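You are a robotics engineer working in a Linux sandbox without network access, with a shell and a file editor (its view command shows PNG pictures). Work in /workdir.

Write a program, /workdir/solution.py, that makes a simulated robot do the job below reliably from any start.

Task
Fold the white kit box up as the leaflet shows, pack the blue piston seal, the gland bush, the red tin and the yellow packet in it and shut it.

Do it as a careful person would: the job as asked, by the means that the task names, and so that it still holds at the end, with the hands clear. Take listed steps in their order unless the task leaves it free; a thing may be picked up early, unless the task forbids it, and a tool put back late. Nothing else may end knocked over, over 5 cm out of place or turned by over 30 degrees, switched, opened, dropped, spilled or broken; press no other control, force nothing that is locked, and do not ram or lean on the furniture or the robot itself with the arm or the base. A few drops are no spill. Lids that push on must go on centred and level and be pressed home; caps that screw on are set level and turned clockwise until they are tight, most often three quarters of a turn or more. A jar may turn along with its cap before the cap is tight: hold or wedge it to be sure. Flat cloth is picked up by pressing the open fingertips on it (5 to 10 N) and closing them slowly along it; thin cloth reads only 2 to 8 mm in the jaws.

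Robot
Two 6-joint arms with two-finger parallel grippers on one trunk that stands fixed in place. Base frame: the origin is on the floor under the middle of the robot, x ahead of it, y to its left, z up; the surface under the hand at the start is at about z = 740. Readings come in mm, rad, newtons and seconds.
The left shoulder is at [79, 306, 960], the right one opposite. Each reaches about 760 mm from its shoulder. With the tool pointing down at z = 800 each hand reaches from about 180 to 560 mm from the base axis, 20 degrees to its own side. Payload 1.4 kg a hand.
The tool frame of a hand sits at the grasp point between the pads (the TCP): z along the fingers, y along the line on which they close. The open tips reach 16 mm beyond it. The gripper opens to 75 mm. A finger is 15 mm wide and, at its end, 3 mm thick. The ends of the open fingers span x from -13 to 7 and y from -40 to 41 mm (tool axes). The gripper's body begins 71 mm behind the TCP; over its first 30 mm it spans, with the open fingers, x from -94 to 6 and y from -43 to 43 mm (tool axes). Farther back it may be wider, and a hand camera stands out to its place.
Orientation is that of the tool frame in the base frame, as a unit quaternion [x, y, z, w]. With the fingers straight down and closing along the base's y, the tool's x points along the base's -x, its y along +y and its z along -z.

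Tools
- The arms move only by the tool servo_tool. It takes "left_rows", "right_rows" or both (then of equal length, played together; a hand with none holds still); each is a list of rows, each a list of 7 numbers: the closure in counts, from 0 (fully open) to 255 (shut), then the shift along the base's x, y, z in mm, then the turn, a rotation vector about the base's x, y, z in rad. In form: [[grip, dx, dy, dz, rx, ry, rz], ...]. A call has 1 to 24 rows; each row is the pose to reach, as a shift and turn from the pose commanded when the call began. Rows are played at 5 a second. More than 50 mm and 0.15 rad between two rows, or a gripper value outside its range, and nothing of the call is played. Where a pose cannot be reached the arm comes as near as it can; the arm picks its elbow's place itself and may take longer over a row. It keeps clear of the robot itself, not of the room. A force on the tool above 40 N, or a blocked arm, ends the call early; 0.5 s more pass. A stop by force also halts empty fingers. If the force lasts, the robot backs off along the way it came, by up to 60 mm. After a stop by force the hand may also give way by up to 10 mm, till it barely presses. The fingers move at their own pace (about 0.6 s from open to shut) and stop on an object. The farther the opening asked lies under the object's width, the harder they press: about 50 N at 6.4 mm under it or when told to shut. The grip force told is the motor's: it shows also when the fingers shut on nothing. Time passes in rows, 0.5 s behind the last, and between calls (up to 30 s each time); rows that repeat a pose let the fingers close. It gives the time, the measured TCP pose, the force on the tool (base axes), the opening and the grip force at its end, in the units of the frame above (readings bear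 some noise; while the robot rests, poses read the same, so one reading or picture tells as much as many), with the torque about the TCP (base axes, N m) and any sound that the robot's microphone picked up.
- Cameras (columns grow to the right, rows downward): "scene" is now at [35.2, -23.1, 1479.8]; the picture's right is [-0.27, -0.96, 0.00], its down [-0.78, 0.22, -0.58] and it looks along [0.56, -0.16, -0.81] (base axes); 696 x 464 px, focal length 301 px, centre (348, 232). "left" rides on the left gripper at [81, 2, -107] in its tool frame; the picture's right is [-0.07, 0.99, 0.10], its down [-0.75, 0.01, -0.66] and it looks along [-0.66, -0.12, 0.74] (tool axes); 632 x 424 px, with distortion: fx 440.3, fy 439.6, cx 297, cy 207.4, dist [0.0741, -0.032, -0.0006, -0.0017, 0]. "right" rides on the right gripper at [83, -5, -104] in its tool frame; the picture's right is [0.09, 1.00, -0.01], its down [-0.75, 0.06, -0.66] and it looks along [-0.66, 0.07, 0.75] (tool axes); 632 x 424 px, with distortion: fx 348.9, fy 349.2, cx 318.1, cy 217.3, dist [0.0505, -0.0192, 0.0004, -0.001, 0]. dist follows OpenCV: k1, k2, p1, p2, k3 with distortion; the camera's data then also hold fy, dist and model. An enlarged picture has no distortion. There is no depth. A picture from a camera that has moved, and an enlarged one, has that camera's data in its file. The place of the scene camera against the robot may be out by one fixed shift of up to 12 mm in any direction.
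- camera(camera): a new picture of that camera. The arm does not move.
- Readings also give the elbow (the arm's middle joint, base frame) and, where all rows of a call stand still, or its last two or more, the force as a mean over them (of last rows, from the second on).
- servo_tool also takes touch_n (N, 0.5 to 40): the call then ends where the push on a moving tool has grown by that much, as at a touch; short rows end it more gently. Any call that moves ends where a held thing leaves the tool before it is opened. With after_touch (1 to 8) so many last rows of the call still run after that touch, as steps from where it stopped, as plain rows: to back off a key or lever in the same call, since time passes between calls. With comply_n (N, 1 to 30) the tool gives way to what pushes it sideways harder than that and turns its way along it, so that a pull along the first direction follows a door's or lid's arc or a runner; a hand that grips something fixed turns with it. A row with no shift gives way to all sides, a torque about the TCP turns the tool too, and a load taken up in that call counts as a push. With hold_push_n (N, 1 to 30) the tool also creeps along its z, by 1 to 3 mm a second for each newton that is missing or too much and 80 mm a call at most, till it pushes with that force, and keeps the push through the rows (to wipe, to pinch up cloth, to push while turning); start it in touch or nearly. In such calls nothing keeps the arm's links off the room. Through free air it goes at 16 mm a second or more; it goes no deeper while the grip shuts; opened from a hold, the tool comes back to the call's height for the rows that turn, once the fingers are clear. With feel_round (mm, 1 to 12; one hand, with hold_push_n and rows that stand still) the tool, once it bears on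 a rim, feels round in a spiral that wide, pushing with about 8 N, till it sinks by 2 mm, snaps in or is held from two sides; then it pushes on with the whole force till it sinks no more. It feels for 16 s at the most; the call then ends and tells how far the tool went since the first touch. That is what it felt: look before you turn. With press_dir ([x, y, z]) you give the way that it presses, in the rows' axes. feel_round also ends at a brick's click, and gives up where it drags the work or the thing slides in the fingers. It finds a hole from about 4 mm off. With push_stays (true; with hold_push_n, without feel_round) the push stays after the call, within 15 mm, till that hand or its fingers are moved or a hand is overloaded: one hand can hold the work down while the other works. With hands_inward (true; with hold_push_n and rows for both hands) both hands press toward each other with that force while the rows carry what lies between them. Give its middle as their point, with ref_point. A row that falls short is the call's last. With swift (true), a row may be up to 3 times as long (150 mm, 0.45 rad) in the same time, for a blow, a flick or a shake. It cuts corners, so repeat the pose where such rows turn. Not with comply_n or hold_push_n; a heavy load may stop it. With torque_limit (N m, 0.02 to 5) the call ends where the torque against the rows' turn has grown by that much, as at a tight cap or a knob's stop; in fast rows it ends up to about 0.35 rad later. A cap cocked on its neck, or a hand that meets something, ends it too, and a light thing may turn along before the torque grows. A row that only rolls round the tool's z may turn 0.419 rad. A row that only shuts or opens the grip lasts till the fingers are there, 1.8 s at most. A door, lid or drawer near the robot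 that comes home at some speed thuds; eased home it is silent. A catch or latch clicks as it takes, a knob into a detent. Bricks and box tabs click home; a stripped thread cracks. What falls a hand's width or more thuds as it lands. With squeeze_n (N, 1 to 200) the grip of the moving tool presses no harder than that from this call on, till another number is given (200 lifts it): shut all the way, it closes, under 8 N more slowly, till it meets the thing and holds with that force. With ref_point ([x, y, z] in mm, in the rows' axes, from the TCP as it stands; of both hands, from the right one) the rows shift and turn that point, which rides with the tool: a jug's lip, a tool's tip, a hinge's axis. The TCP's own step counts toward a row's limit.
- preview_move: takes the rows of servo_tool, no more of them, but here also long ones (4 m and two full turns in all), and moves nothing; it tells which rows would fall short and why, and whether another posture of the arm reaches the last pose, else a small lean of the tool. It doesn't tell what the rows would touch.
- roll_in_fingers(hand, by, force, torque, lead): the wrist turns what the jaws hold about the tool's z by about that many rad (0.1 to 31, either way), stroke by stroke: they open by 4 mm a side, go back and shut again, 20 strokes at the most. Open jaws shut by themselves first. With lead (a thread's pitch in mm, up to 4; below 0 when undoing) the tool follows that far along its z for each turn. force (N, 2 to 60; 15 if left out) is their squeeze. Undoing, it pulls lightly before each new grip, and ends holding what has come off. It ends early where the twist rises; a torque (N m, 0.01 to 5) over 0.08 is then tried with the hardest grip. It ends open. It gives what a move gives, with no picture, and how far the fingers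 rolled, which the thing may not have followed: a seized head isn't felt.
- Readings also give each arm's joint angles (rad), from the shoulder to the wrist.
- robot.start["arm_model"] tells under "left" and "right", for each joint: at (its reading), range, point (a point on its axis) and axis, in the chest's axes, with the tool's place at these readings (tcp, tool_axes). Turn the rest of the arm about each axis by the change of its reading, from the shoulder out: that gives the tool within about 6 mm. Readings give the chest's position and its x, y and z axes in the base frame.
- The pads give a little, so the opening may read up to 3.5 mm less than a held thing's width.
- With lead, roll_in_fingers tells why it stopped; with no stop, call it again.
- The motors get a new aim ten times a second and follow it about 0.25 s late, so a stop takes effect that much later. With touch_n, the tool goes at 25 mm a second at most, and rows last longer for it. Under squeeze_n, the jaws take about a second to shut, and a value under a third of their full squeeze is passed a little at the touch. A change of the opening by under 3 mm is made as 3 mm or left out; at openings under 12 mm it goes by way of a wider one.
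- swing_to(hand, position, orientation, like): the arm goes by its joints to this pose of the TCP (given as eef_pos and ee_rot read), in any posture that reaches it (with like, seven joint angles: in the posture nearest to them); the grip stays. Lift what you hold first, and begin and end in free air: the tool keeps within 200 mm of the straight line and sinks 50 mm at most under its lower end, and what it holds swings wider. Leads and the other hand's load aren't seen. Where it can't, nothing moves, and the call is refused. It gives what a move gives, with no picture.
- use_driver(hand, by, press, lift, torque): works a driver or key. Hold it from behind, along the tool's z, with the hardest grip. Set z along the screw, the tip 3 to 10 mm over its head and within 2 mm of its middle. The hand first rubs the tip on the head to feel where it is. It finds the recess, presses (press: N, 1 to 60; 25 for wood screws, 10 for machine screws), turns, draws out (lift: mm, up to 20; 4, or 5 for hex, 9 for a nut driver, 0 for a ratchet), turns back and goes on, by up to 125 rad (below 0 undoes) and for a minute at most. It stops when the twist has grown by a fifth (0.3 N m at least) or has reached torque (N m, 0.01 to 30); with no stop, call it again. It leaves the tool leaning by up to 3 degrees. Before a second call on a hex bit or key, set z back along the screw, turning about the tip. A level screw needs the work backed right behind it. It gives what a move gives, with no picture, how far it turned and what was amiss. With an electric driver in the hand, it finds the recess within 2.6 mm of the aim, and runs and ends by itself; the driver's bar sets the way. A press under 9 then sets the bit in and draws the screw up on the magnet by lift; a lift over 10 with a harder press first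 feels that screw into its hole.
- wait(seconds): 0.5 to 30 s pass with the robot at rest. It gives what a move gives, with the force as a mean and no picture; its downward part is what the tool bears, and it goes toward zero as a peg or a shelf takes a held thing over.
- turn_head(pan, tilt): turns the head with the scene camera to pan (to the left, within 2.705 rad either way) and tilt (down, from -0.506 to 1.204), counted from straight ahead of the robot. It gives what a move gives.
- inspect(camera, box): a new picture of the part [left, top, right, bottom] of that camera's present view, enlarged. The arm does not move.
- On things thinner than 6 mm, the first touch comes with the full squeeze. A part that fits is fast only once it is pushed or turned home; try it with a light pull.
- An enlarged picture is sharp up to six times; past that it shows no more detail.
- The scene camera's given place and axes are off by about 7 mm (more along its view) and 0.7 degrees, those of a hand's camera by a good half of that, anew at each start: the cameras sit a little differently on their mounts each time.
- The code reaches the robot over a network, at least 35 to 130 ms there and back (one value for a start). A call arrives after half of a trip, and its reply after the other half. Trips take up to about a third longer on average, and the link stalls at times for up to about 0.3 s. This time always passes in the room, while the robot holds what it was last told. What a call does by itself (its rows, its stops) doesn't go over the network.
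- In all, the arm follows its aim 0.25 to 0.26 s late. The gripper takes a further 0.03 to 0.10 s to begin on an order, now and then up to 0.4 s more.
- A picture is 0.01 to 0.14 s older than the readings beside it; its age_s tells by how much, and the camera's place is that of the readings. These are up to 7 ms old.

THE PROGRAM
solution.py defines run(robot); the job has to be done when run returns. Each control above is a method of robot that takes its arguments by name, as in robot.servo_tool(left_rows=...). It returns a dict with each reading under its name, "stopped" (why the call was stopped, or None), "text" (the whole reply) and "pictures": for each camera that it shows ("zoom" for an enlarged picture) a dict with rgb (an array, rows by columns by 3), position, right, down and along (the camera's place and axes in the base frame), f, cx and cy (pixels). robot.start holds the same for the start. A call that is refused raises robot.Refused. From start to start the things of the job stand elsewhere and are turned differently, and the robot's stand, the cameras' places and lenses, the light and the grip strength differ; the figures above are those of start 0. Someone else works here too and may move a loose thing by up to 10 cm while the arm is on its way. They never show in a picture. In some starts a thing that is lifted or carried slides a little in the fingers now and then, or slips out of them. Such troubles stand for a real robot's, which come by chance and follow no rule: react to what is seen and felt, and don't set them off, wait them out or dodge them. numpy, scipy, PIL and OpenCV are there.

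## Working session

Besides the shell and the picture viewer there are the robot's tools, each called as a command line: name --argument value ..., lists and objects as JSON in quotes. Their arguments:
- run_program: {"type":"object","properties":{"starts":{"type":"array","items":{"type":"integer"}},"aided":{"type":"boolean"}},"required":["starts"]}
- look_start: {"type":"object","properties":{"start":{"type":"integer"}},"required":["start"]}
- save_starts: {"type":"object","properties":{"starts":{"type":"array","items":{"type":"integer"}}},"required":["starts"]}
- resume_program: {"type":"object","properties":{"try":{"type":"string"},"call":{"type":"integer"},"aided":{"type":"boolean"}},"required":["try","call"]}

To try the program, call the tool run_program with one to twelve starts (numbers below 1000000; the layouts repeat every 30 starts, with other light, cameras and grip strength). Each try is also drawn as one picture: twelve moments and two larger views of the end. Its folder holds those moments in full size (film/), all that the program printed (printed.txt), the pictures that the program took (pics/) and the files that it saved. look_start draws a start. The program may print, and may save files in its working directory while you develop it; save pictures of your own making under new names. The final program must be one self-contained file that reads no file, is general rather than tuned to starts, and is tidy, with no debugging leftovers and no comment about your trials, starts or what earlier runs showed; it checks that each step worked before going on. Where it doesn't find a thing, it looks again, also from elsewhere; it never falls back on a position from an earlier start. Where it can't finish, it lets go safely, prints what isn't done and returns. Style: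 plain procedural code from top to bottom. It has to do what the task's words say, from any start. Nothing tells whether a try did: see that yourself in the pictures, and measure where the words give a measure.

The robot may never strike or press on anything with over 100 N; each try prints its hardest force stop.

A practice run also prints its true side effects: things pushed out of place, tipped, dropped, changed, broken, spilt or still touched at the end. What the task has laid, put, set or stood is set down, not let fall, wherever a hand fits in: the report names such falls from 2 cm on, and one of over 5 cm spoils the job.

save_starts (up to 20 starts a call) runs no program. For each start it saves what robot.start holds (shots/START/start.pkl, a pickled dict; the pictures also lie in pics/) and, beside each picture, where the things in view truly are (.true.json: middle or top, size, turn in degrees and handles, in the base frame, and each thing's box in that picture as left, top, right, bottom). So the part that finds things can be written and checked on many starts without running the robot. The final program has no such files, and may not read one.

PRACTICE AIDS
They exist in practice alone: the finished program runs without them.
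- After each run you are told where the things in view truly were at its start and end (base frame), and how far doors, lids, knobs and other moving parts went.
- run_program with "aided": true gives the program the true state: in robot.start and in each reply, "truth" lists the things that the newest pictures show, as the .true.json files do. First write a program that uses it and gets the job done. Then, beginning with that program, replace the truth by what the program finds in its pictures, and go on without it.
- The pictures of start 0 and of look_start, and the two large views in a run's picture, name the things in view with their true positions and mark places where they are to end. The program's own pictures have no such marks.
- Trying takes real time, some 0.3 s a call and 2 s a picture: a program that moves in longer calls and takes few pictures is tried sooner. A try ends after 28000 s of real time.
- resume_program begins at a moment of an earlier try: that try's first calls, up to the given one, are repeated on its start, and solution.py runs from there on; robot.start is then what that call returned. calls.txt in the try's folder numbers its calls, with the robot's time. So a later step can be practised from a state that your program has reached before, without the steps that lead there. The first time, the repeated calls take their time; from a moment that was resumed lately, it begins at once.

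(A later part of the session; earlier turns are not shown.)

```bash
cd /workdir; python3 -c "
import json,pickle,numpy as np
for i in range(40):
    T={}
    for c in ['scene','left','right']:
        for t in json.load(open(f'shots/{i}/pics/000_{c}.true.json'))['things']: T[t['name']]=t
    s=pickle.load(open(f'shots/{i}/start.pkl','rb'))
    b=T['white kit box']
    print(i,b['centre'],b['size'],b['yaw'],T['white kit box inside']['size'],[ (k.split()[-1],[int(x) for x in T[k]['centre'][:2]]) for k in ['blue piston seal','gland bush','red tin','yellow packet'] if k in T], [k for k in T if not k.startswith('white kit') and k not in ['blue piston seal','gland bush','red tin','yellow packet']])
for i in range(40):
    T={}
    for c in ['scene','left','right']:
        for t in json.load(open(f'shots/{i}/pics/000_{c}.true.json'))['things']: T[t['name']]=t
    s=pickle.load(open(f'shots/{i}/start.pkl','rb'))
    print(i,[T[k]['size'] for k in ['blue piston seal','gland bush','red tin','yellow packet'] if k in T], s['left_eef_pos'],s['right_eef_pos'],s['head pan, tilt'],s['pictures']['scene']['f'],s['pictures']['left']['f'],s['pictures']['right']['f'],s['chest position'])
"
cat > solution.py <<'E'
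import numpy as np
def run(robot):
    s=robot.start
    r=robot.inspect(camera='scene',box=[110,95,300,225])
    r=robot.inspect(camera='scene',box=[115,110,215,177])
    r=robot.inspect(camera='scene',box=[190,105,295,175])
    r=robot.inspect(camera='scene',box=[135,150,235,220])
    r=robot.inspect(camera='scene',box=[200,140,300,210])
    r=robot.inspect(camera='scene',box=[270,190,450,350])
    r=robot.camera(camera='right')
    print(r['text'])
    for t in r['truth']: print(t)
E
```

```text
0 [483.0, -205.0, 741.0] [173.0, 148.0, 3.0] 46.0 [146.0, 111.0] [('seal', [273, -408]), ('bush', [595, 189]), ('tin', [376, 134]), ('packet', [263, -309])] []
1 [375.0, 127.0, 735.0] [173.0, 148.0, 3.0] -125.0 [146.0, 111.0] [('seal', [511, -131]), ('bush', [295, -61]), ('tin', [409, 330]), ('packet', [342, 415])] []
2 [435.0, 24.0, 741.0] [173.0, 148.0, 3.0] -105.0 [146.0, 111.0] [('seal', [628, -249]), ('bush', [371, 238]), ('tin', [526, 227]), ('packet', [407, -253])] []
3 [428.0, -78.0, 732.0] [173.0, 148.0, 3.0] -111.0 [146.0, 111.0] [('seal', [380, -400]), ('bush', [646, 59]), ('tin', [365, -248]), ('packet', [439, 130])] []
4 [497.0, 154.0, 745.0] [173.0, 148.0, 3.0] 73.0 [146.0, 111.0] [('seal', [431, -16]), ('bush', [471, 398]), ('tin', [373, 420]), ('packet', [388, -164])] []
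5 [364.0, -9.0, 742.0] [173.0, 148.0, 3.0] -87.0 [146.0, 111.0] [('seal', [398, -228]), ('bush', [378, 236]), ('tin', [339, -319]), ('packet', [260, 240])] []
6 [310.0, 225.0, 746.0] [173.0, 148.0, 3.0] -68.0 [146.0, 111.0] [('seal', [187, 499]), ('bush', [292, 428]), ('tin', [342, -155]), ('packet', [426, -30])] []
7 [395.0, 98.0, 736.0] [173.0, 148.0, 3.0] -67.0 [146.0, 111.0] [('seal', [466, 350]), ('bush', [522, -118]), ('tin', [441, -296]), ('packet', [288, 335])] []
8 [431.0, -130.0, 741.0] [173.0, 148.0, 3.0] -125.0 [146.0, 111.0] [('seal', [392, -398]), ('bush', [601, 164]), ('tin', [261, -395]), ('packet', [437, 134])] []
9 [419.0, 44.0, 732.0] [173.0, 148.0, 3.0] -111.0 [146.0, 111.0] [('seal', [437, 294]), ('bush', [467, 411]), ('tin', [279, -161]), ('packet', [423, -193])] []
10 [329.0, 61.0, 735.0] [173.0, 148.0, 3.0] -87.0 [146.0, 111.0] [('seal', [423, 333]), ('bush', [264, 235]), ('tin', [439, -266]), ('packet', [643, -187])] []
11 [448.0, -66.0, 750.0] [173.0, 148.0, 3.0] -123.0 [146.0, 111.0] [('seal', [576, 135]), ('bush', [542, 288]), ('tin', [295, -173]), ('packet', [344, -364])] []
12 [499.0, -54.0, 737.0] [173.0, 148.0, 3.0] -133.0 [146.0, 111.0] [('seal', [356, 259]), ('bush', [395, -311]), ('tin', [392, -195]), ('packet', [583, 235])] []
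13 [424.0, 150.0, 733.0] [173.0, 148.0, 3.0] -95.0 [146.0, 111.0] [('seal', [497, -66]), ('bush', [626, -230]), ('tin', [446, 320]), ('packet', [374, 341])] []
14 [331.0, 111.0, 741.0] [173.0, 148.0, 3.0] -123.0 [146.0, 111.0] [('seal', [339, -203]), ('bush', [321, 300]), ('tin', [272, -127]), ('packet', [195, 356])] []
15 [458.0, -31.0, 745.0] [173.0, 148.0, 3.0] -83.0 [146.0, 111.0] [('seal', [506, -234]), ('bush', [306, -209]), ('tin', [461, 220]), ('packet', [341, 167])] []
16 [361.0, 7.0, 735.0] [173.0, 148.0, 3.0] -92.0 [146.0, 111.0] [('seal', [283, 229]), ('bush', [517, 226]), ('tin', [344, -291]), ('packet', [295, -184])] []
17 [394.0, -47.0, 732.0] [173.0, 148.0, 3.0] -108.0 [146.0, 111.0] [('seal', [377, -275]), ('bush', [367, 194]), ('tin', [480, 137]), ('packet', [298, -251])] []
18 [430.0, -151.0, 745.0] [173.0, 148.0, 3.0] -111.0 [146.0, 111.0] [('seal', [495, 230]), ('bush', [384, -326]), ('tin', [427, -393]), ('packet', [304, 177])] []
19 [507.0, -129.0, 746.0] [173.0, 148.0, 3.0] -120.0 [146.0, 111.0] [('seal', [487, 108]), ('bush', [387, 191]), ('tin', [445, -426]), ('packet', [306, -287])] []
20 [472.0, -26.0, 749.0] [173.0, 148.0, 3.0] -118.0 [146.0, 111.0] [('seal', [434, 179]), ('bush', [535, -256]), ('tin', [524, 199]), ('packet', [427, -255])] []
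21 [364.0, 62.0, 736.0] [173.0, 148.0, 3.0] -83.0 [146.0, 111.0] [('seal', [416, -168]), ('bush', [471, 407]), ('tin', [321, -132]), ('packet', [315, 441])] []
22 [340.0, -20.0, 736.0] [173.0, 148.0, 3.0] -100.0 [146.0, 111.0] [('seal', [418, -414]), ('bush', [289, 243]), ('tin', [433, -277]), ('packet', [449, 254])] []
23 [424.0, 54.0, 739.0] [173.0, 148.0, 3.0] -146.0 [146.0, 111.0] [('seal', [240, 243]), ('bush', [301, -307]), ('tin', [413, 280]), ('packet', [341, -161])] []
24 [436.0, 140.0, 737.0] [173.0, 148.0, 3.0] -72.0 [146.0, 111.0] [('seal', [426, 407]), ('bush', [540, -82]), ('tin', [683, -3]), ('packet', [521, 332])] []
25 [433.0, -24.0, 734.0] [173.0, 148.0, 3.0] -99.0 [146.0, 111.0] [('seal', [372, 281]), ('bush', [211, -367]), ('tin', [239, 223]), ('packet', [290, -177])] []
26 [349.0, -24.0, 734.0] [173.0, 148.0, 3.0] -77.0 [146.0, 111.0] [('seal', [304, 270]), ('bush', [452, -175]), ('tin', [375, 156]), ('packet', [368, -263])] []
27 [329.0, 198.0, 748.0] [173.0, 148.0, 3.0] -95.0 [146.0, 111.0] [('seal', [412, 395]), ('bush', [337, 446]), ('tin', [546, 29]), ('packet', [238, -103])] []
28 [477.0, -7.0, 744.0] [173.0, 148.0, 3.0] -119.0 [146.0, 111.0] [('seal', [497, -257]), ('bush', [319, 165]), ('tin', [390, -206]), ('packet', [473, 305])] []
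29 [344.0, 98.0, 737.0] [173.0, 148.0, 3.0] -95.0 [146.0, 111.0] [('seal', [433, -125]), ('bush', [354, 290]), ('tin', [433, 451]), ('packet', [329, -226])] []
30 [483.0, -205.0, 741.0] [173.0, 148.0, 3.0] 46.0 [146.0, 111.0] [('seal', [273, -408]), ('bush', [595, 189]), ('tin', [376, 134]), ('packet', [263, -309])] []
31 [375.0, 127.0, 735.0] [173.0, 148.0, 3.0] -125.0 [146.0, 111.0] [('seal', [511, -131]), ('bush', [295, -61]), ('tin', [409, 330]), ('packet', [342, 415])] []
32 [435.0, 24.0, 741.0] [173.0, 148.0, 3.0] -105.0 [146.0, 111.0] [('seal', [628, -249]), ('bush', [371, 238]), ('tin', [526, 227]), ('packet', [407, -253])] []
33 [428.0, -78.0, 732.0] [173.0, 148.0, 3.0] -111.0 [146.0, 111.0] [('seal', [380, -400]), ('bush', [646, 59]), ('tin', [365, -248]), ('packet', [439, 130])] []
34 [497.0, 154.0, 745.0] [173.0, 148.0, 3.0] 73.0 [146.0, 111.0] [('seal', [431, -16]), ('bush', [471, 398]), ('tin', [373, 420]), ('packet', [388, -164])] []
35 [364.0, -9.0, 742.0] [173.0, 148.0, 3.0] -87.0 [146.0, 111.0] [('seal', [398, -228]), ('bush', [378, 236]), ('tin', [339, -319]), ('packet', [260, 240])] []
36 [310.0, 225.0, 746.0] [173.0, 148.0, 3.0] -68.0 [146.0, 111.0] [('seal', [187, 499]), ('bush', [292, 428]), ('tin', [342, -154]), ('packet', [426, -30])] []
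37 [395.0, 98.0, 736.0] [173.0, 148.0, 3.0] -67.0 [146.0, 111.0] [('seal', [467, 349]), ('bush', [522, -118]), ('tin', [441, -296]), ('packet', [288, 335])] []
38 [431.0, -131.0, 741.0] [173.0, 148.0, 3.0] -125.0 [146.0, 111.0] [('seal', [392, -398]), ('bush', [601, 164]), ('tin', [261, -395]), ('packet', [437, 134])] []
39 [419.0, 44.0, 732.0] [173.0, 148.0, 3.0] -111.0 [146.0, 111.0] [('seal', [437, 294]), ('bush', [467, 411]), ('tin', [279, -161]), ('packet', [423, -193])] []
0 [[50.0, 50.0, 16.0], [49.0, 49.0, 19.0], [49.0, 49.0, 19.0], [55.0, 40.0, 19.0]] [304.6, 392.5, 987.6] [307.7, -246.0, 985.6] [-0.278, 0.951] 300.9 440.3 348.9 [-0.0, -0.1, 960.1]
1 [[54.0, 54.0, 16.0], [45.0, 45.0, 18.0], [44.0, 44.0, 18.0], [58.0, 42.0, 18.0]] [311.4, 309.1, 1013.3] [386.3, -424.0, 946.4] [-0.03, 1.201] 260.8 422.4 390.8 [0.1, -0.2, 959.9]
2 [[48.0, 48.0, 17.0], [47.0, 47.0, 19.0], [43.0, 43.0, 18.0], [59.0, 43.0, 17.0]] [293.8, 157.2, 1015.8] [354.8, -169.3, 951.3] [0.044, 1.028] 361.2 427.5 400.7 [-0.0, -0.1, 960.2]
3 [[54.0, 54.0, 18.0], [49.0, 49.0, 19.0], [47.0, 47.0, 17.0], [58.0, 42.0, 18.0]] [295.3, 415.6, 996.1] [305.2, -248.9, 992.8] [-0.541, 0.997] 356.3 413.5 364.0 [0.0, -0.0, 960.1]
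4 [[53.0, 53.0, 18.0], [44.0, 44.0, 19.0], [49.0, 49.0, 19.0], [63.0, 45.0, 19.0]] [342.8, 285.7, 981.4] [270.7, -39.1, 990.1] [0.215, 1.035] 338.5 361.9 412.5 [-0.1, 0.0, 959.9]
5 [[51.0, 51.0, 16.0], [45.0, 45.0, 17.0], [46.0, 46.0, 17.0], [55.0, 39.0, 19.0]] [357.6, 168.1, 952.2] [339.9, -197.1, 951.6] [-0.105, 1.164] 348.5 362.6 397.4 [-0.1, -0.2, 959.9]
6 [[50.0, 50.0, 16.0], [45.0, 45.0, 17.0], [45.0, 45.0, 18.0], [54.0, 39.0, 18.0]] [254.6, 298.7, 1014.8] [273.2, 13.0, 956.4] [0.421, 1.126] 267.7 368.1 424.3 [-0.1, -0.1, 959.9]
7 [[52.0, 52.0, 16.0], [49.0, 49.0, 17.0], [47.0, 47.0, 17.0], [57.0, 41.0, 17.0]] [381.1, 281.4, 946.9] [262.5, -78.7, 986.3] [0.161, 1.091] 287.4 365.5 426.3 [0.1, -0.2, 959.9]
8 [[52.0, 52.0, 18.0], [45.0, 45.0, 19.0], [43.0, 43.0, 17.0], [61.0, 44.0, 19.0]] [300.5, 398.8, 983.9] [287.5, -268.8, 1003.6] [-0.225, 0.899] 350.3 372.9 380.3 [-0.2, 0.1, 960.0]
9 [[51.0, 51.0, 16.0], [45.0, 45.0, 18.0], [48.0, 48.0, 17.0], [54.0, 39.0, 19.0]] [284.6, 571.2, 943.1] [268.2, -45.2, 942.4] [0.258, 1.121] 309.4 363.6 376.0 [-0.0, 0.2, 960.1]
10 [[51.0, 51.0, 18.0], [46.0, 46.0, 17.0], [47.0, 47.0, 19.0], [57.0, 41.0, 19.0]] [346.8, 191.5, 945.6] [314.2, -112.7, 968.1] [-0.023, 1.075] 269.0 363.9 343.7 [0.0, 0.1, 960.0]
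11 [[52.0, 52.0, 16.0], [43.0, 43.0, 18.0], [43.0, 43.0, 18.0], [54.0, 39.0, 17.0]] [277.4, 440.4, 958.3] [345.1, -189.4, 960.6] [-0.304, 1.049] 321.1 424.3 413.3 [-0.1, -0.0, 960.0]
12 [[47.0, 47.0, 17.0], [43.0, 43.0, 18.0], [46.0, 46.0, 17.0], [56.0, 41.0, 18.0]] [316.2, 102.5, 947.5] [308.8, -124.1, 947.2] [-0.101, 1.065] 345.5 384.7 425.6 [0.0, 0.2, 960.0]
13 [[50.0, 50.0, 18.0], [47.0, 47.0, 18.0], [45.0, 45.0, 18.0], [61.0, 44.0, 17.0]] [309.0, 247.8, 942.8] [297.8, -408.7, 976.2] [0.007, 1.033] 276.1 355.2 357.4 [0.1, -0.1, 960.1]
14 [[49.0, 49.0, 18.0], [47.0, 47.0, 18.0], [47.0, 47.0, 18.0], [62.0, 45.0, 19.0]] [308.5, 303.1, 1011.9] [272.2, -5.8, 952.6] [0.337, 1.089] 318.9 380.2 383.1 [0.2, -0.1, 959.9]
15 [[51.0, 51.0, 17.0], [44.0, 44.0, 19.0], [44.0, 44.0, 19.0], [61.0, 44.0, 18.0]] [337.4, 509.4, 957.0] [290.0, -164.8, 1015.8] [0.075, 1.042] 292.6 423.0 406.1 [0.0, 0.0, 959.9]
16 [[46.0, 46.0, 17.0], [47.0, 47.0, 17.0], [46.0, 46.0, 19.0], [59.0, 43.0, 18.0]] [310.0, 122.9, 945.5] [310.9, -116.8, 945.7] [-0.18, 1.159] 335.0 423.2 435.0 [-0.1, 0.0, 960.1]
17 [[50.0, 50.0, 18.0], [46.0, 46.0, 18.0], [50.0, 50.0, 19.0], [62.0, 45.0, 19.0]] [325.0, 71.8, 943.9] [332.4, -210.6, 964.9] [-0.272, 1.093] 301.5 358.6 372.3 [-0.1, 0.0, 960.2]
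18 [[53.0, 53.0, 16.0], [48.0, 48.0, 18.0], [46.0, 46.0, 18.0], [55.0, 39.0, 18.0]] [267.9, 59.0, 995.6] [334.0, -251.1, 996.5] [-0.204, 1.119] 288.2 396.3 386.6 [-0.1, 0.2, 960.1]
19 [[51.0, 51.0, 16.0], [45.0, 45.0, 18.0], [48.0, 48.0, 17.0], [62.0, 45.0, 18.0]] [267.0, 54.2, 957.2] [321.9, -226.5, 1004.9] [-0.166, 1.042] 328.2 367.2 348.0 [-0.0, 0.1, 960.3]
20 [[49.0, 49.0, 17.0], [49.0, 49.0, 17.0], [45.0, 45.0, 19.0], [59.0, 43.0, 17.0]] [322.3, 92.9, 960.0] [362.8, -217.1, 959.6] [-0.026, 1.035] 352.5 367.9 384.5 [-0.1, 0.0, 960.2]
21 [[52.0, 52.0, 18.0], [43.0, 43.0, 19.0], [45.0, 45.0, 19.0], [58.0, 42.0, 19.0]] [328.8, 271.4, 1024.1] [267.0, -47.9, 947.2] [0.332, 1.075] 350.5 398.8 415.2 [-0.1, 0.0, 959.9]
22 [[51.0, 51.0, 16.0], [47.0, 47.0, 18.0], [49.0, 49.0, 18.0], [60.0, 44.0, 19.0]] [326.6, 71.5, 946.9] [336.0, -206.3, 978.4] [-0.276, 1.134] 285.6 438.7 411.3 [0.1, -0.1, 960.2]
23 [[52.0, 52.0, 18.0], [48.0, 48.0, 17.0], [43.0, 43.0, 18.0], [58.0, 42.0, 19.0]] [302.3, 141.4, 975.1] [311.8, -107.8, 949.9] [-0.129, 1.023] 266.8 376.7 366.0 [-0.0, -0.0, 960.1]
24 [[54.0, 54.0, 18.0], [47.0, 47.0, 19.0], [43.0, 43.0, 19.0], [60.0, 43.0, 19.0]] [283.0, 273.6, 985.8] [382.3, -432.5, 949.7] [0.609, 1.045] 317.6 401.4 397.9 [-0.2, -0.0, 960.0]
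25 [[51.0, 51.0, 18.0], [49.0, 49.0, 17.0], [47.0, 47.0, 17.0], [62.0, 45.0, 19.0]] [315.1, 105.8, 974.1] [284.2, -173.7, 994.6] [-0.29, 1.136] 317.5 351.5 368.4 [0.1, -0.2, 960.1]
26 [[52.0, 52.0, 16.0], [46.0, 46.0, 17.0], [43.0, 43.0, 17.0], [57.0, 41.0, 19.0]] [312.5, 117.9, 944.5] [305.2, -129.9, 986.3] [-0.168, 1.063] 269.3 371.7 368.6 [-0.1, 0.0, 960.0]
27 [[54.0, 54.0, 17.0], [47.0, 47.0, 19.0], [49.0, 49.0, 17.0], [61.0, 44.0, 19.0]] [272.8, 286.9, 1024.0] [270.8, 15.3, 959.1] [0.536, 1.159] 269.0 352.5 403.1 [-0.1, 0.0, 960.0]
28 [[48.0, 48.0, 17.0], [45.0, 45.0, 18.0], [43.0, 43.0, 17.0], [60.0, 43.0, 18.0]] [318.8, 103.9, 953.6] [357.3, -166.5, 954.1] [-0.065, 1.094] 268.2 373.1 354.7 [0.2, -0.3, 959.9]
29 [[47.0, 47.0, 17.0], [46.0, 46.0, 18.0], [46.0, 46.0, 17.0], [59.0, 43.0, 18.0]] [278.6, 184.7, 1003.1] [268.3, -50.6, 947.0] [0.14, 1.124] 290.3 364.2 378.5 [0.1, -0.1, 959.9]
30 [[50.0, 50.0, 16.0], [49.0, 49.0, 19.0], [49.0, 49.0, 19.0], [55.0, 40.0, 19.0]] [272.7, 22.2, 953.3] [298.0, -302.1, 951.9] [-0.227, 1.058] 312.9 342.9 370.4 [0.0, -0.0, 960.0]
31 [[54.0, 54.0, 16.0], [45.0, 45.0, 18.0], [44.0, 44.0, 18.0], [58.0, 42.0, 18.0]] [379.9, 294.1, 947.0] [271.8, -6.4, 947.6] [0.351, 1.129] 297.9 442.7 395.3 [0.0, 0.1, 960.0]
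32 [[48.0, 48.0, 17.0], [47.0, 47.0, 19.0], [43.0, 43.0, 18.0], [59.0, 43.0, 17.0]] [307.9, 130.1, 951.0] [260.1, -81.6, 1006.3] [0.059, 1.026] 344.9 398.7 398.2 [0.2, -0.2, 960.0]
33 [[54.0, 54.0, 18.0], [49.0, 49.0, 19.0], [47.0, 47.0, 17.0], [58.0, 42.0, 18.0]] [368.2, 459.2, 944.0] [299.4, -255.9, 1001.2] [-0.337, 1.096] 348.5 392.5 421.7 [0.0, -0.0, 959.8]
34 [[53.0, 53.0, 18.0], [44.0, 44.0, 19.0], [49.0, 49.0, 19.0], [63.0, 45.0, 19.0]] [322.0, 344.8, 955.5] [271.5, -13.7, 956.7] [0.243, 0.895] 272.9 441.3 371.8 [-0.0, -0.0, 960.1]
35 [[51.0, 51.0, 16.0], [45.0, 45.0, 17.0], [46.0, 46.0, 17.0], [55.0, 39.0, 19.0]] [311.5, 116.3, 952.3] [296.9, -148.9, 1018.7] [-0.016, 1.147] 328.1 446.8 404.4 [0.0, -0.1, 959.9]
36 [[50.0, 50.0, 16.0], [45.0, 45.0, 17.0], [45.0, 45.0, 18.0], [54.0, 39.0, 18.0]] [278.3, 338.8, 954.8] [271.3, 32.5, 956.5] [0.419, 1.152] 333.9 341.5 368.4 [0.1, 0.1, 960.0]
37 [[52.0, 52.0, 16.0], [49.0, 49.0, 17.0], [47.0, 47.0, 17.0], [57.0, 41.0, 17.0]] [292.2, 160.3, 993.8] [321.4, -84.1, 947.1] [0.197, 1.086] 286.1 388.7 409.7 [0.1, 0.0, 960.1]
38 [[52.0, 52.0, 18.0], [45.0, 45.0, 19.0], [43.0, 43.0, 17.0], [61.0, 44.0, 19.0]] [300.8, 399.0, 949.1] [317.0, -233.1, 982.6] [-0.218, 1.045] 350.0 400.2 427.0 [0.0, -0.0, 959.9]
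39 [[51.0, 51.0, 16.0], [45.0, 45.0, 18.0], [48.0, 48.0, 17.0], [54.0, 39.0, 19.0]] [336.6, 266.5, 965.2] [270.4, -43.1, 966.3] [0.271, 1.117] 266.3 396.0 368.6 [-0.1, 0.1, 959.9]
```

run_program --starts '[0]' --aided true

```text
start 0: the program ran to its end; ended at 1 s after 7 calls; force stops 0; side effects: none; picture: runs/003_start0/film.png
truly, at the start (base frame, mm): white kit box middle [483.0, -205.0, 741.0], turned 46.0 degrees; blue piston seal middle [273.0, -408.0, 748.0], turned 144.0 degrees; white kit box inside top [481.0, -204.0, 743.0], turned 46.0 degrees; gland bush middle [595.0, 189.0, 749.0], turned 157.0 degrees; red tin middle [376.0, 134.0, 749.0], turned -165.0 degrees; yellow packet middle [263.0, -309.0, 750.0], turned -35.0 degrees; white kit box left back ear middle [338.0, -216.0, 741.0], turned to 0.0 degrees (shut 90.0, open 0.0); white kit box left side middle [406.0, -283.0, 741.0], turned to 0.0 degrees (shut 90.0, open 0.0); white kit box left lid wing middle [277.0, -142.0, 741.0], turned to 0.0 degrees (shut 90.0, open 0.0); white kit box back wall middle [413.0, -137.0, 741.0], turned to -0.0 degrees (shut 90.0, open 0.0); white kit box lid middle [348.0, -73.0, 741.0], turned to 0.0 degrees (shut 90.0, open 0.0); white kit box left front ear middle [478.0, -352.0, 741.0], turned to -0.0 degrees (shut 90.0, open 0.0); white kit box lid flap middle [286.0, -13.0, 741.0], turned to 0.0 degrees (shut 90.0, open 0.0); white kit box front wall middle [552.0, -272.0, 741.0], turned to -0.0 degrees (shut 90.0, open 0.0); white kit box right back ear middle [490.0, -60.0, 741.0], turned to 0.0 degrees (shut 90.0, open 0.0); white kit box wall top middle [570.0, -290.0, 741.0], turned to -0.0 degrees (shut 90.0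, open 0.0)
truly, at the end (base frame, mm): white kit box middle [483.0, -205.0, 741.0], turned 46.0 degrees; blue piston seal middle [273.0, -408.0, 748.0], turned 144.0 degrees; white kit box inside top [481.0, -204.0, 743.0], turned 46.0 degrees; gland bush middle [595.0, 189.0, 749.0], turned 157.0 degrees; red tin middle [376.0, 134.0, 749.0], turned -165.0 degrees; yellow packet middle [263.0, -309.0, 750.0], turned -35.0 degrees; white kit box left back ear middle [338.0, -216.0, 741.0], turned to 0.0 degrees (shut 90.0, open 0.0); white kit box left side middle [406.0, -283.0, 741.0], turned to 0.0 degrees (shut 90.0, open 0.0); white kit box left lid wing middle [277.0, -142.0, 741.0], turned to 0.0 degrees (shut 90.0, open 0.0); white kit box back wall middle [413.0, -137.0, 741.0], turned to -0.0 degrees (shut 90.0, open 0.0); white kit box lid middle [348.0, -73.0, 741.0], turned to 0.0 degrees (shut 90.0, open 0.0); white kit box left front ear middle [478.0, -352.0, 741.0], turned to -0.0 degrees (shut 90.0, open 0.0); white kit box lid flap middle [286.0, -13.0, 741.0], turned to 0.0 degrees (shut 90.0, open 0.0); white kit box front wall middle [552.0, -272.0, 741.0], turned to -0.0 degrees (shut 90.0, open 0.0); white kit box right back ear middle [490.0, -60.0, 741.0], turned to 0.0 degrees (shut 90.0, open 0.0); white kit box wall top middle [570.0, -290.0, 741.0], turned to -0.0 degrees (shut 90.0, open 0.0)
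truly, parts that move: white kit box left back ear turns from 90 (shut) to 0 (open) degrees: 0 at the start, 0 to 0 on the way, 0 at the end; white kit box left side turns from 90 (shut) to 0 (open) degrees: 0 at the start, 0 to 0 on the way, 0 at the end; white kit box left lid wing turns from 90 (shut) to 0 (open) degrees: 0 at the start, 0 to 0 on the way, 0 at the end; white kit box back wall turns from 90 (shut) to 0 (open) degrees: -0 at the start, -0 to -0 on the way, -0 at the end; white kit box lid turns from 90 (shut) to 0 (open) degrees: 0 at the start, 0 to 0 on the way, 0 at the end; white kit box left front ear turns from 90 (shut) to 0 (open) degrees: -0 at the start, -0 to -0 on the way, -0 at the end; white kit box lid flap turns from 90 (shut) to 0 (open) degrees: 0 at the start, 0 to 0 on the way, 0 at the end; white kit box front wall turns from 90 (shut) to 0 (open) degrees: -0 at the start, -0 to -0 on the way, -0 at the end
: [146.0, 111.0], 'yaw': 46.0}
{'name': 'gland bush', 'centre': [595.0, 189.0, 749.0], 'size': [49.0, 49.0, 19.0], 'yaw': 157.0, 'tilt': 0, 'foot_top_z': [740.0, 759.0]}
{'name': 'red tin', 'centre': [376.0, 134.0, 749.0], 'size': [49.0, 49.0, 19.0], 'yaw': -165.0, 'tilt': 0, 'foot_top_z': [740.0, 759.0]}
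{'name': 'yellow packet', 'centre': [263.0, -309.0, 750.0], 'size': [55.0, 40.0, 19.0], 'yaw': -35.0, 'tilt': 0, 'foot_top_z': [740.0, 759.0]}
{'name': 'white kit box left back ear', 'centre': [338.0, -216.0, 741.0], 'handles': [[330.0, -196.0, 741.0]], 'moves': 'turns', 'axis': [0.7, 0.72, 0.0], 'pivot': [355.0, -234.0, 741.0], 'now': 0.0, 'shut_open': [90.0, 0.0]}
{'name': 'white kit box left side', 'centre': [406.0, -283.0, 741.0], 'moves': 'turns', 'axis': [-0.72, 0.7, 0.0], 'pivot': [422.0, -267.0, 741.0], 'now': 0.0, 'shut_open': [90.0, 0.0]}
{'name': 'white kit box left lid wing', 'centre': [277.0, -142.0, 741.0], 'handles': [[261.0, -144.0, 741.0]], 'moves': 'turns', 'axis': [-0.72, 0.7, 0.0], 'pivot': [291.0, -132.0, 741.0], 'now': 0.0, 'shut_open': [90.0, 0.0]}
{'name': 'white kit box back wall', 'centre': [413.0, -137.0, 741.0], 'moves': 'turns', 'axis': [0.7, 0.72, 0.0], 'pivot': [430.0, -153.0, 741.0], 'now': -0.0, 'shut_open': [90.0, 0.0]}
{'name': 'white kit box lid', 'centre': [348.0, -73.0, 741.0], 'moves': 'turns', 'axis': [0.7, 0.72, 0.0], 'pivot': [397.0, -122.0, 741.0], 'now': 0.0, 'shut_open': [90.0, 0.0]}
{'name': 'white kit box left front ear', 'centre': [478.0, -352.0, 741.0], 'handles': [[500.0, -361.0, 741.0]], 'moves': 'turns', 'axis': [-0.7, -0.72, 0.0], 'pivot': [457.0, -333.0, 741.0], 'now': -0.0, 'shut_open': [90.0, 0.0]}
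{'name': 'white kit box lid flap', 'centre': [286.0, -13.0, 741.0], 'handles': [[278.0, -5.0, 741.0]], 'moves': 'turns', 'axis': [0.7, 0.72, 0.0], 'pivot': [299.0, -25.0, 741.0], 'now': 0.0, 'shut_open': [90.0, 0.0]}
{'name': 'white kit box front wall', 'centre': [552.0, -272.0, 741.0], 'moves': 'turns', 'axis': [-0.7, -0.72, 0.0], 'pivot': [536.0, -257.0, 741.0], 'now': -0.0, 'shut_open': [90.0, 0.0]}
{'name': 'white kit box right back ear', 'centre': [490.0, -60.0, 741.0], 'handles': [[473.0, -49.0, 741.0]], 'moves': 'turns', 'axis': [0.7, 0.72, 0.0], 'pivot': [509.0, -77.0, 741.0], 'now': 0.0, 'shut_open': [90.0, 0.0]}
{'name': 'white kit box wall top', 'centre': [570.0, -290.0, 741.0], 'moves': 'turns', 'axis': [-0.7, -0.72, 0.0], 'pivot': [568.0, -288.0, 741.0], 'now': -0.0, 'shut_open': [90.0, 0.0]}
```

```bash
cd /workdir; ls -R runs/003_start0; cat runs/003_start0/calls.txt; head -30 runs/003_start0/printed.txt; cat runs/003_start0/pics/001*.json; python3 -c "
from PIL import Image
import glob
fs=sorted(glob.glob('runs/003_start0/pics/*zoom*.png'))
ims=[Image.open(f) for f in fs]
print([i.size for i in ims])
W=Image.new('RGB',(1400,1000))
for j,im in enumerate(ims[1:5]): W.paste(im,((j%2)*700,(j//2)*500))
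W.save('/tmp/a.png')
"
```

```text
runs/003_start0:
calls.txt
film
film.png
pics
printed.txt
solution.py

runs/003_start0/film:
00_0s.png
01_0s.png
02_0s.png
03_0s.png
04_0s.png
05_0s.png
06_1s.png
07_1s.png
08_1s.png
09_1s.png
10_1s.png
11_1s.png

runs/003_start0/pics:
000_left.json
000_left.png
000_right.json
000_right.png
000_scene.json
000_scene.png
001_zoom.json
001_zoom.png
002_zoom.json
002_zoom.png
003_zoom.json
003_zoom.png
004_zoom.json
004_zoom.png
005_zoom.json
005_zoom.png
006_zoom.json
006_zoom.png
007_right.json
007_right.png
1 0.1 s inspect
2 0.2 s inspect
3 0.4 s inspect
4 0.5 s inspect
5 0.7 s inspect
6 0.8 s inspect
7 0.9 s camera
taken
{'name': 'white kit box', 'centre': [483.0, -205.0, 741.0], 'size': [173.0, 148.0, 3.0], 'yaw': 46.0, 'tilt': 0, 'foot_top_z': [740.0, 743.0]}
{'name': 'blue piston seal', 'centre': [273.0, -408.0, 748.0], 'size': [50.0, 50.0, 16.0], 'yaw': 144.0, 'tilt': 0, 'foot_top_z': [740.0, 756.0]}
{'name': 'white kit box inside', 'top': [481.0, -204.0, 743.0], 'size': [146.0, 111.0], 'yaw': 46.0}
{'name': 'gland bush', 'centre': [595.0, 189.0, 749.0], 'size': [49.0, 49.0, 19.0], 'yaw': 157.0, 'tilt': 0, 'foot_top_z': [740.0, 759.0]}
{'name': 'red tin', 'centre': [376.0, 134.0, 749.0], 'size': [49.0, 49.0, 19.0], 'yaw': -165.0, 'tilt': 0, 'foot_top_z': [740.0, 759.0]}
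{'name': 'yellow packet', 'centre': [263.0, -309.0, 750.0], 'size': [55.0, 40.0, 19.0], 'yaw': -35.0, 'tilt': 0, 'foot_top_z': [740.0, 759.0]}
{'name': 'white kit box left back ear', 'centre': [338.0, -216.0, 741.0], 'handles': [[330.0, -196.0, 741.0]], 'moves': 'turns', 'axis': [0.7, 0.72, 0.0], 'pivot': [355.0, -234.0, 741.0], 'now': 0.0, 'shut_open': [90.0, 0.0]}
{'name': 'white kit box left side', 'centre': [406.0, -283.0, 741.0], 'moves': 'turns', 'axis': [-0.72, 0.7, 0.0], 'pivot': [422.0, -267.0, 741.0], 'now': 0.0, 'shut_open': [90.0, 0.0]}
{'name': 'white kit box left lid wing', 'centre': [277.0, -142.0, 741.0], 'handles': [[261.0, -144.0, 741.0]], 'moves': 'turns', 'axis': [-0.72, 0.7, 0.0], 'pivot': [291.0, -132.0, 741.0], 'now': 0.0, 'shut_open': [90.0, 0.0]}
{'name': 'white kit box back wall', 'centre': [413.0, -137.0, 741.0], 'moves': 'turns', 'axis': [0.7, 0.72, 0.0], 'pivot': [430.0, -153.0, 741.0], 'now': -0.0, 'shut_open': [90.0, 0.0]}
{'name': 'white kit box lid', 'centre': [348.0, -73.0, 741.0], 'moves': 'turns', 'axis': [0.7, 0.72, 0.0], 'pivot': [397.0, -122.0, 741.0], 'now': 0.0, 'shut_open': [90.0, 0.0]}
{'name': 'white kit box left front ear', 'centre': [478.0, -352.0, 741.0], 'handles': [[500.0, -361.0, 741.0]], 'moves': 'turns', 'axis': [-0.7, -0.72, 0.0], 'pivot': [457.0, -333.0, 741.0], 'now': -0.0, 'shut_open': [90.0, 0.0]}
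{'name': 'white kit box lid flap', 'centre': [286.0, -13.0, 741.0], 'handles': [[278.0, -5.0, 741.0]], 'moves': 'turns', 'axis': [0.7, 0.72, 0.0], 'pivot': [299.0, -25.0, 741.0], 'now': 0.0, 'shut_open': [90.0, 0.0]}
{'name': 'white kit box front wall', 'centre': [552.0, -272.0, 741.0], 'moves': 'turns', 'axis': [-0.7, -0.72, 0.0], 'pivot': [536.0, -257.0, 741.0], 'now': -0.0, 'shut_open': [90.0, 0.0]}
{'name': 'white kit box right back ear', 'centre': [490.0, -60.0, 741.0], 'handles': [[473.0, -49.0, 741.0]], 'moves': 'turns', 'axis': [0.7, 0.72, 0.0], 'pivot': [509.0, -77.0, 741.0], 'now': 0.0, 'shut_open': [90.0, 0.0]}
{'name': 'white kit box wall top', 'centre': [570.0, -290.0, 741.0], 'moves': 'turns', 'axis': [-0.7, -0.72, 0.0], 'pivot': [568.0, -288.0, 741.0], 'now': -0.0, 'shut_open': [90.0, 0.0]}
{"position": [35.2, -23.1, 1479.8], "right": [-0.2738, -0.9618, 0.0], "down": [-0.7826, 0.2228, -0.5812], "along": [0.559, -0.1592, -0.8137], "f": 1074.0, "cx": 858.4, "cy": 489.0, "age_s": 0.045}[(696, 464), (696, 464), (696, 464), (696, 464), (696, 464), (696, 464)]
```

View /tmp/a.png

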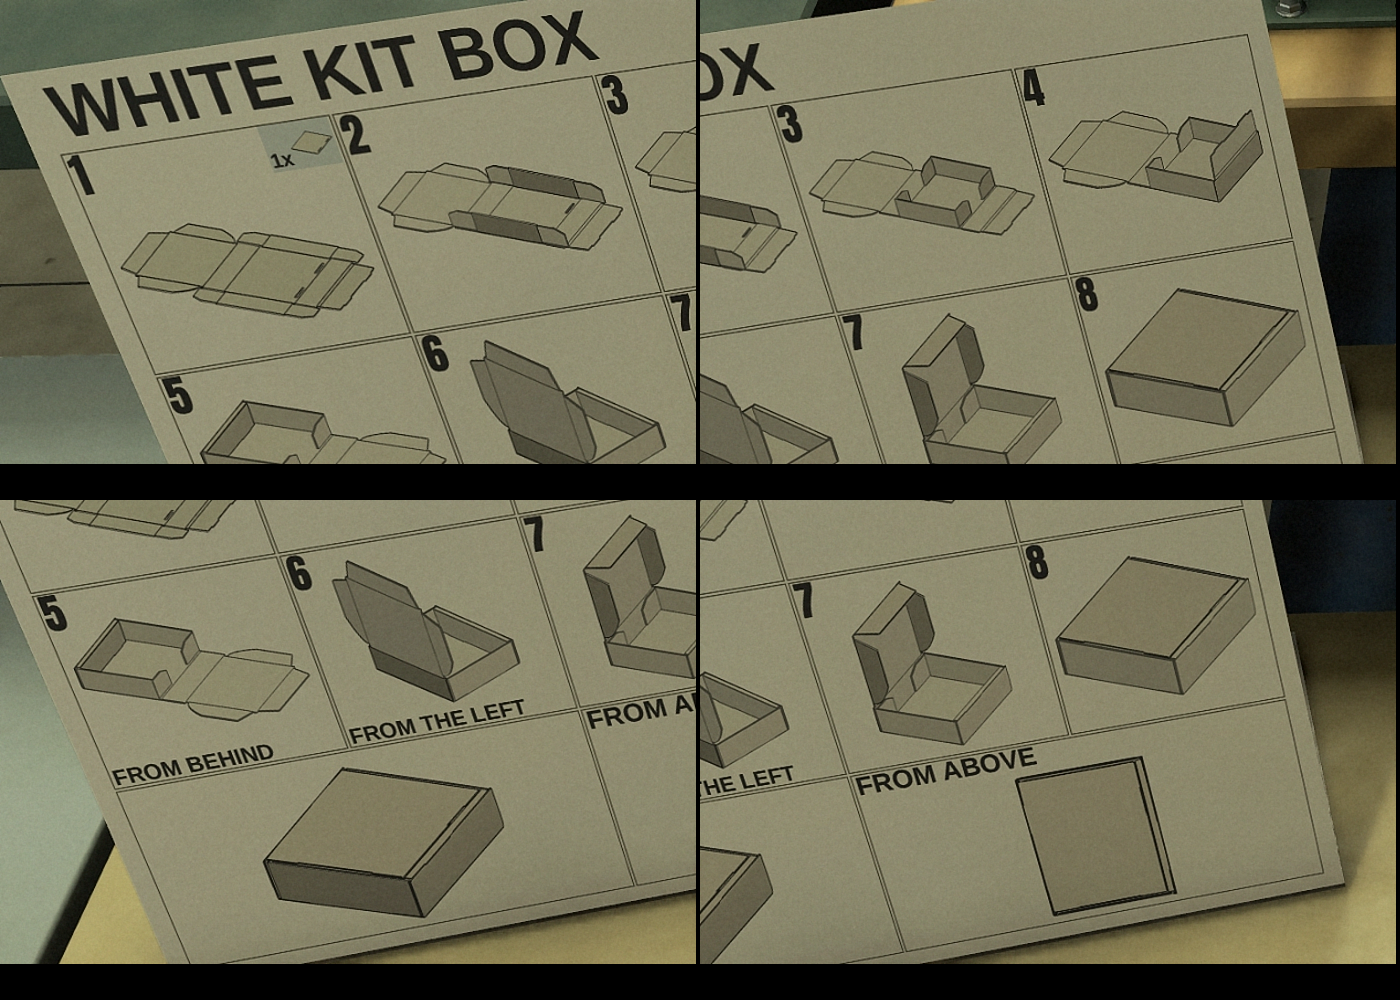

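View /workdir/runs/003_start0/pics/006_zoom.png

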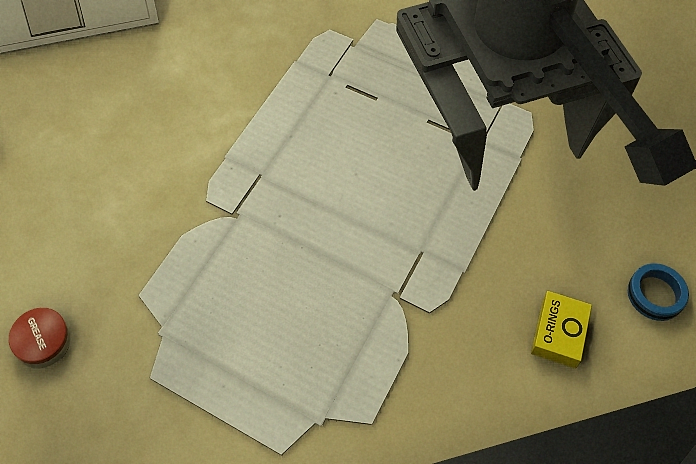

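View /workdir/runs/003_start0/film.png

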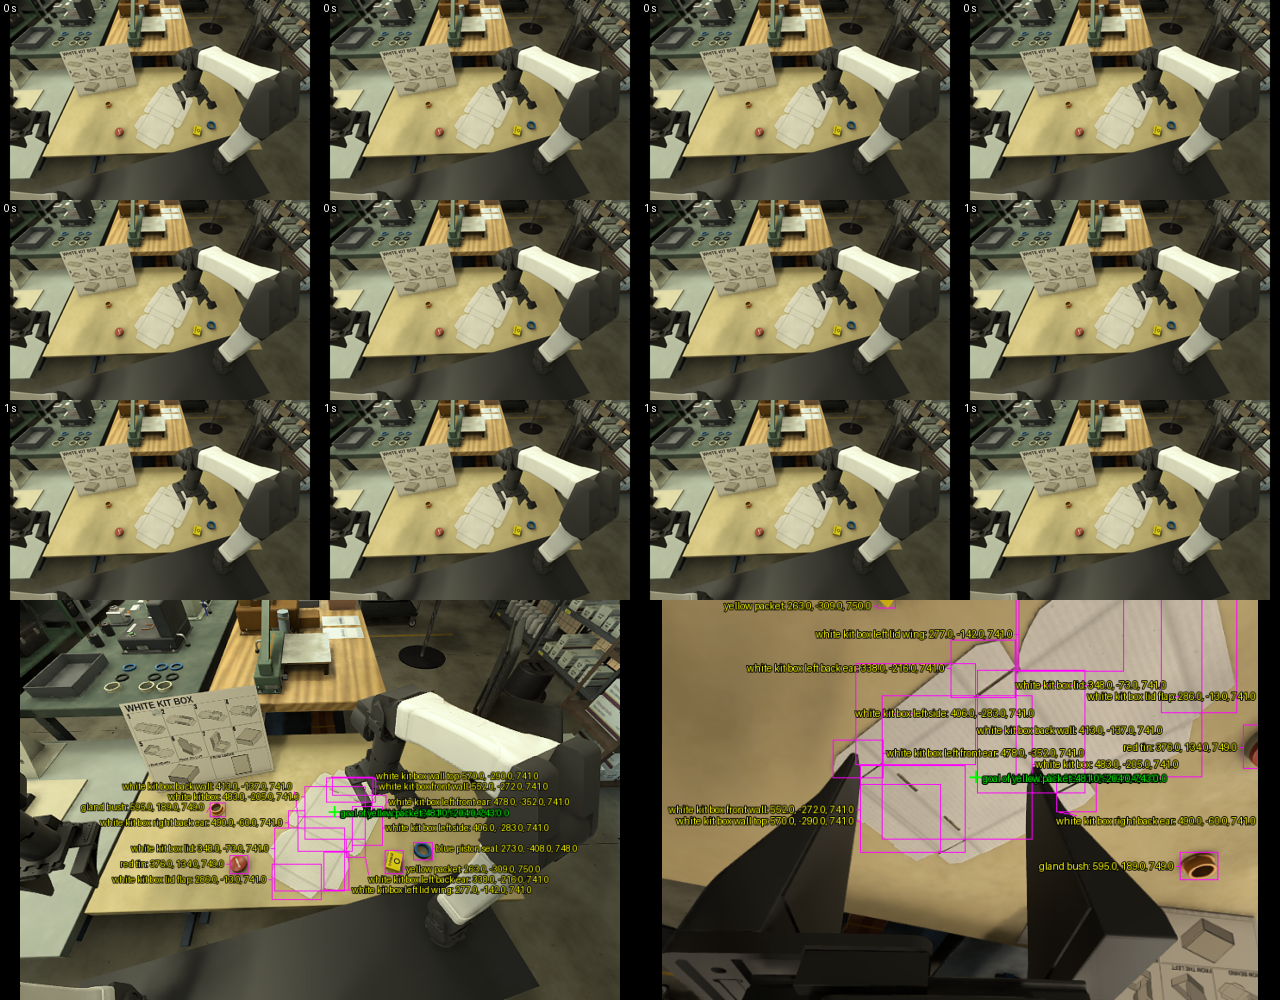

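```bash
cd /workdir; python3 -c "
import json
for i in [1,2,3,5,10,16]:
    for c in ['scene','left','right']:
        print(i,c,[t['name'].replace('white kit box','B') for t in json.load(open(f'shots/{i}/pics/000_{c}.true.json'))['things']])
" | cut -c1-330
cat > solution.py <<'E'
import numpy as np, os, sys, time, pickle
from scipy.spatial.transform import Rotation as R
def run(robot):
    s=robot.start
    print(os.getcwd(), sys.version)
    t0=time.time()
    r=robot.swing_to(hand='left',position=[300,420,980],orientation=[0,1,0,0])
    print(r['text'], list(r.keys()), time.time()-t0)
    r=robot.swing_to(hand='right',position=[300,-420,980],orientation=[0,1,0,0])
    r=robot.turn_head(pan=0,tilt=1.05)
    print(r['text'], list(r.keys()), list(r['pictures']), time.time()-t0)
    r=robot.camera(camera='scene')
    p=r['pictures']['scene']
    def px(P):
        d=np.array(P)-p['position']; z=d@p['along']
        return np.array([p['cx']+p['f']*(d@p['right'])/z,p['cy']+p['f']*(d@p['down'])/z])
    for P,w in [([440,0,735],125),([260,70,735],58),([260,-70,735],58),([400,70,735],58),([400,-70,735],58),([580,60,735],58),([580,-60,735],58)]:
        u,v=px(P)
        r=robot.inspect(camera='scene',box=[u-w,v-w*2/3,u+w,v+w*2/3])
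        print(r['text'],time.time()-t0)
    pickle.dump(r['truth'],open('truth.pkl','wb'))
    r=robot.servo_tool(left_rows=[[0,0,0,-20,0,0,0],[0,0,0,-40,0,0,0]])
    print(r['text'], list(r.keys()), list(r['pictures']), time.time()-t0)
    r=robot.preview_move(left_rows=[[0,0,0,-20,0,0,0],[0,500,0,-40,0,0,0]])
    print(r['text'], list(r.keys()), time.time()-t0)
E
```

```text
1 scene ['B', 'blue piston seal', 'B inside', 'gland bush', 'red tin', 'yellow packet', 'B left front ear', 'B inner wall', 'B wall top', 'B front wall', 'B left side', 'B right front ear', 'B left back ear', 'B right side', 'B back wall', 'B right lid wing']
1 left ['B', 'blue piston seal', 'B inside', 'gland bush', 'red tin', 'yellow packet', 'B left front ear', 'B inner wall', 'B wall top', 'B front wall', 'B left side', 'B right front ear', 'B left back ear', 'B right side', 'B back wall', 'B right lid wing']
1 right ['B', 'blue piston seal', 'B inside', 'gland bush', 'red tin', 'yellow packet', 'B left front ear', 'B inner wall', 'B wall top', 'B front wall', 'B left side', 'B right front ear', 'B left back ear', 'B right side', 'B back wall', 'B right lid wing']
2 scene ['B', 'blue piston seal', 'B inside', 'gland bush', 'red tin', 'yellow packet', 'B right side', 'B right front ear', 'B right back ear', 'B left front ear', 'B inner wall', 'B wall top', 'B front wall', 'B back wall', 'B right lid wing', 'B left side']
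2 left ['B', 'blue piston seal', 'B inside', 'gland bush', 'red tin', 'yellow packet', 'B right side', 'B right front ear', 'B right back ear', 'B left front ear', 'B inner wall', 'B wall top', 'B front wall', 'B back wall', 'B right lid wing', 'B left side']
2 right ['B', 'blue piston seal', 'B inside', 'gland bush', 'red tin', 'yellow packet', 'B right side', 'B right front ear', 'B right back ear', 'B left front ear', 'B inner wall', 'B wall top', 'B front wall', 'B back wall', 'B right lid wing', 'B left side']
3 scene ['B', 'blue piston seal', 'B inside', 'gland bush', 'red tin', 'yellow packet', 'B right front ear', 'B right side', 'B right back ear', 'B front wall', 'B wall top', 'B inner wall', 'B back wall', 'B right lid wing', 'B lid', 'B left front ear']
3 left ['B', 'blue piston seal', 'B inside', 'gland bush', 'red tin', 'yellow packet', 'B right front ear', 'B right side', 'B right back ear', 'B front wall', 'B wall top', 'B inner wall', 'B back wall', 'B right lid wing', 'B lid', 'B left front ear']
3 right ['B', 'blue piston seal', 'B inside', 'gland bush', 'red tin', 'yellow packet', 'B right front ear', 'B right side', 'B right back ear', 'B front wall', 'B wall top', 'B inner wall', 'B back wall', 'B right lid wing', 'B lid', 'B left front ear']
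5 scene ['B', 'blue piston seal', 'B inside', 'gland bush', 'red tin', 'yellow packet', 'B left side', 'B right side', 'B right front ear', 'B left back ear', 'B left front ear', 'B right back ear', 'B front wall', 'B back wall', 'B left lid wing', 'B wall top']
5 left ['B', 'blue piston seal', 'B inside', 'gland bush', 'red tin', 'yellow packet', 'B left side', 'B right side', 'B right front ear', 'B left back ear', 'B left front ear', 'B right back ear', 'B front wall', 'B back wall', 'B left lid wing', 'B wall top']
5 right ['B', 'blue piston seal', 'B inside', 'gland bush', 'red tin', 'yellow packet', 'B left side', 'B right side', 'B right front ear', 'B left back ear', 'B left front ear', 'B right back ear', 'B front wall', 'B back wall', 'B left lid wing', 'B wall top']
10 scene ['B', 'blue piston seal', 'B inside', 'gland bush', 'red tin', 'yellow packet', 'B left side', 'B left back ear', 'B right side', 'B left front ear', 'B right front ear', 'B back wall', 'B left lid wing', 'B right back ear', 'B front wall', 'B wall top']
10 left ['B', 'blue piston seal', 'B inside', 'gland bush', 'red tin', 'yellow packet', 'B left side', 'B left back ear', 'B right side', 'B left front ear', 'B right front ear', 'B back wall', 'B left lid wing', 'B right back ear', 'B front wall', 'B wall top']
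10 right ['B', 'blue piston seal', 'B inside', 'gland bush', 'red tin', 'yellow packet', 'B left side', 'B left back ear', 'B right side', 'B left front ear', 'B right front ear', 'B back wall', 'B left lid wing', 'B right back ear', 'B front wall', 'B wall top']
16 scene ['B', 'blue piston seal', 'B inside', 'gland bush', 'red tin', 'yellow packet', 'B left front ear', 'B right side', 'B left side', 'B right front ear', 'B front wall', 'B wall top', 'B right back ear', 'B inner wall', 'B left back ear', 'B back wall']
16 left ['B', 'blue piston seal', 'B inside', 'gland bush', 'red tin', 'yellow packet', 'B left front ear', 'B right side', 'B left side', 'B right front ear', 'B front wall', 'B wall top', 'B right back ear', 'B inner wall', 'B left back ear', 'B back wall']
16 right ['B', 'blue piston seal', 'B inside', 'gland bush', 'red tin', 'yellow packet', 'B left front ear', 'B right side', 'B left side', 'B right front ear', 'B front wall', 'B wall top', 'B right back ear', 'B inner wall', 'B left back ear', 'B back wall']
```

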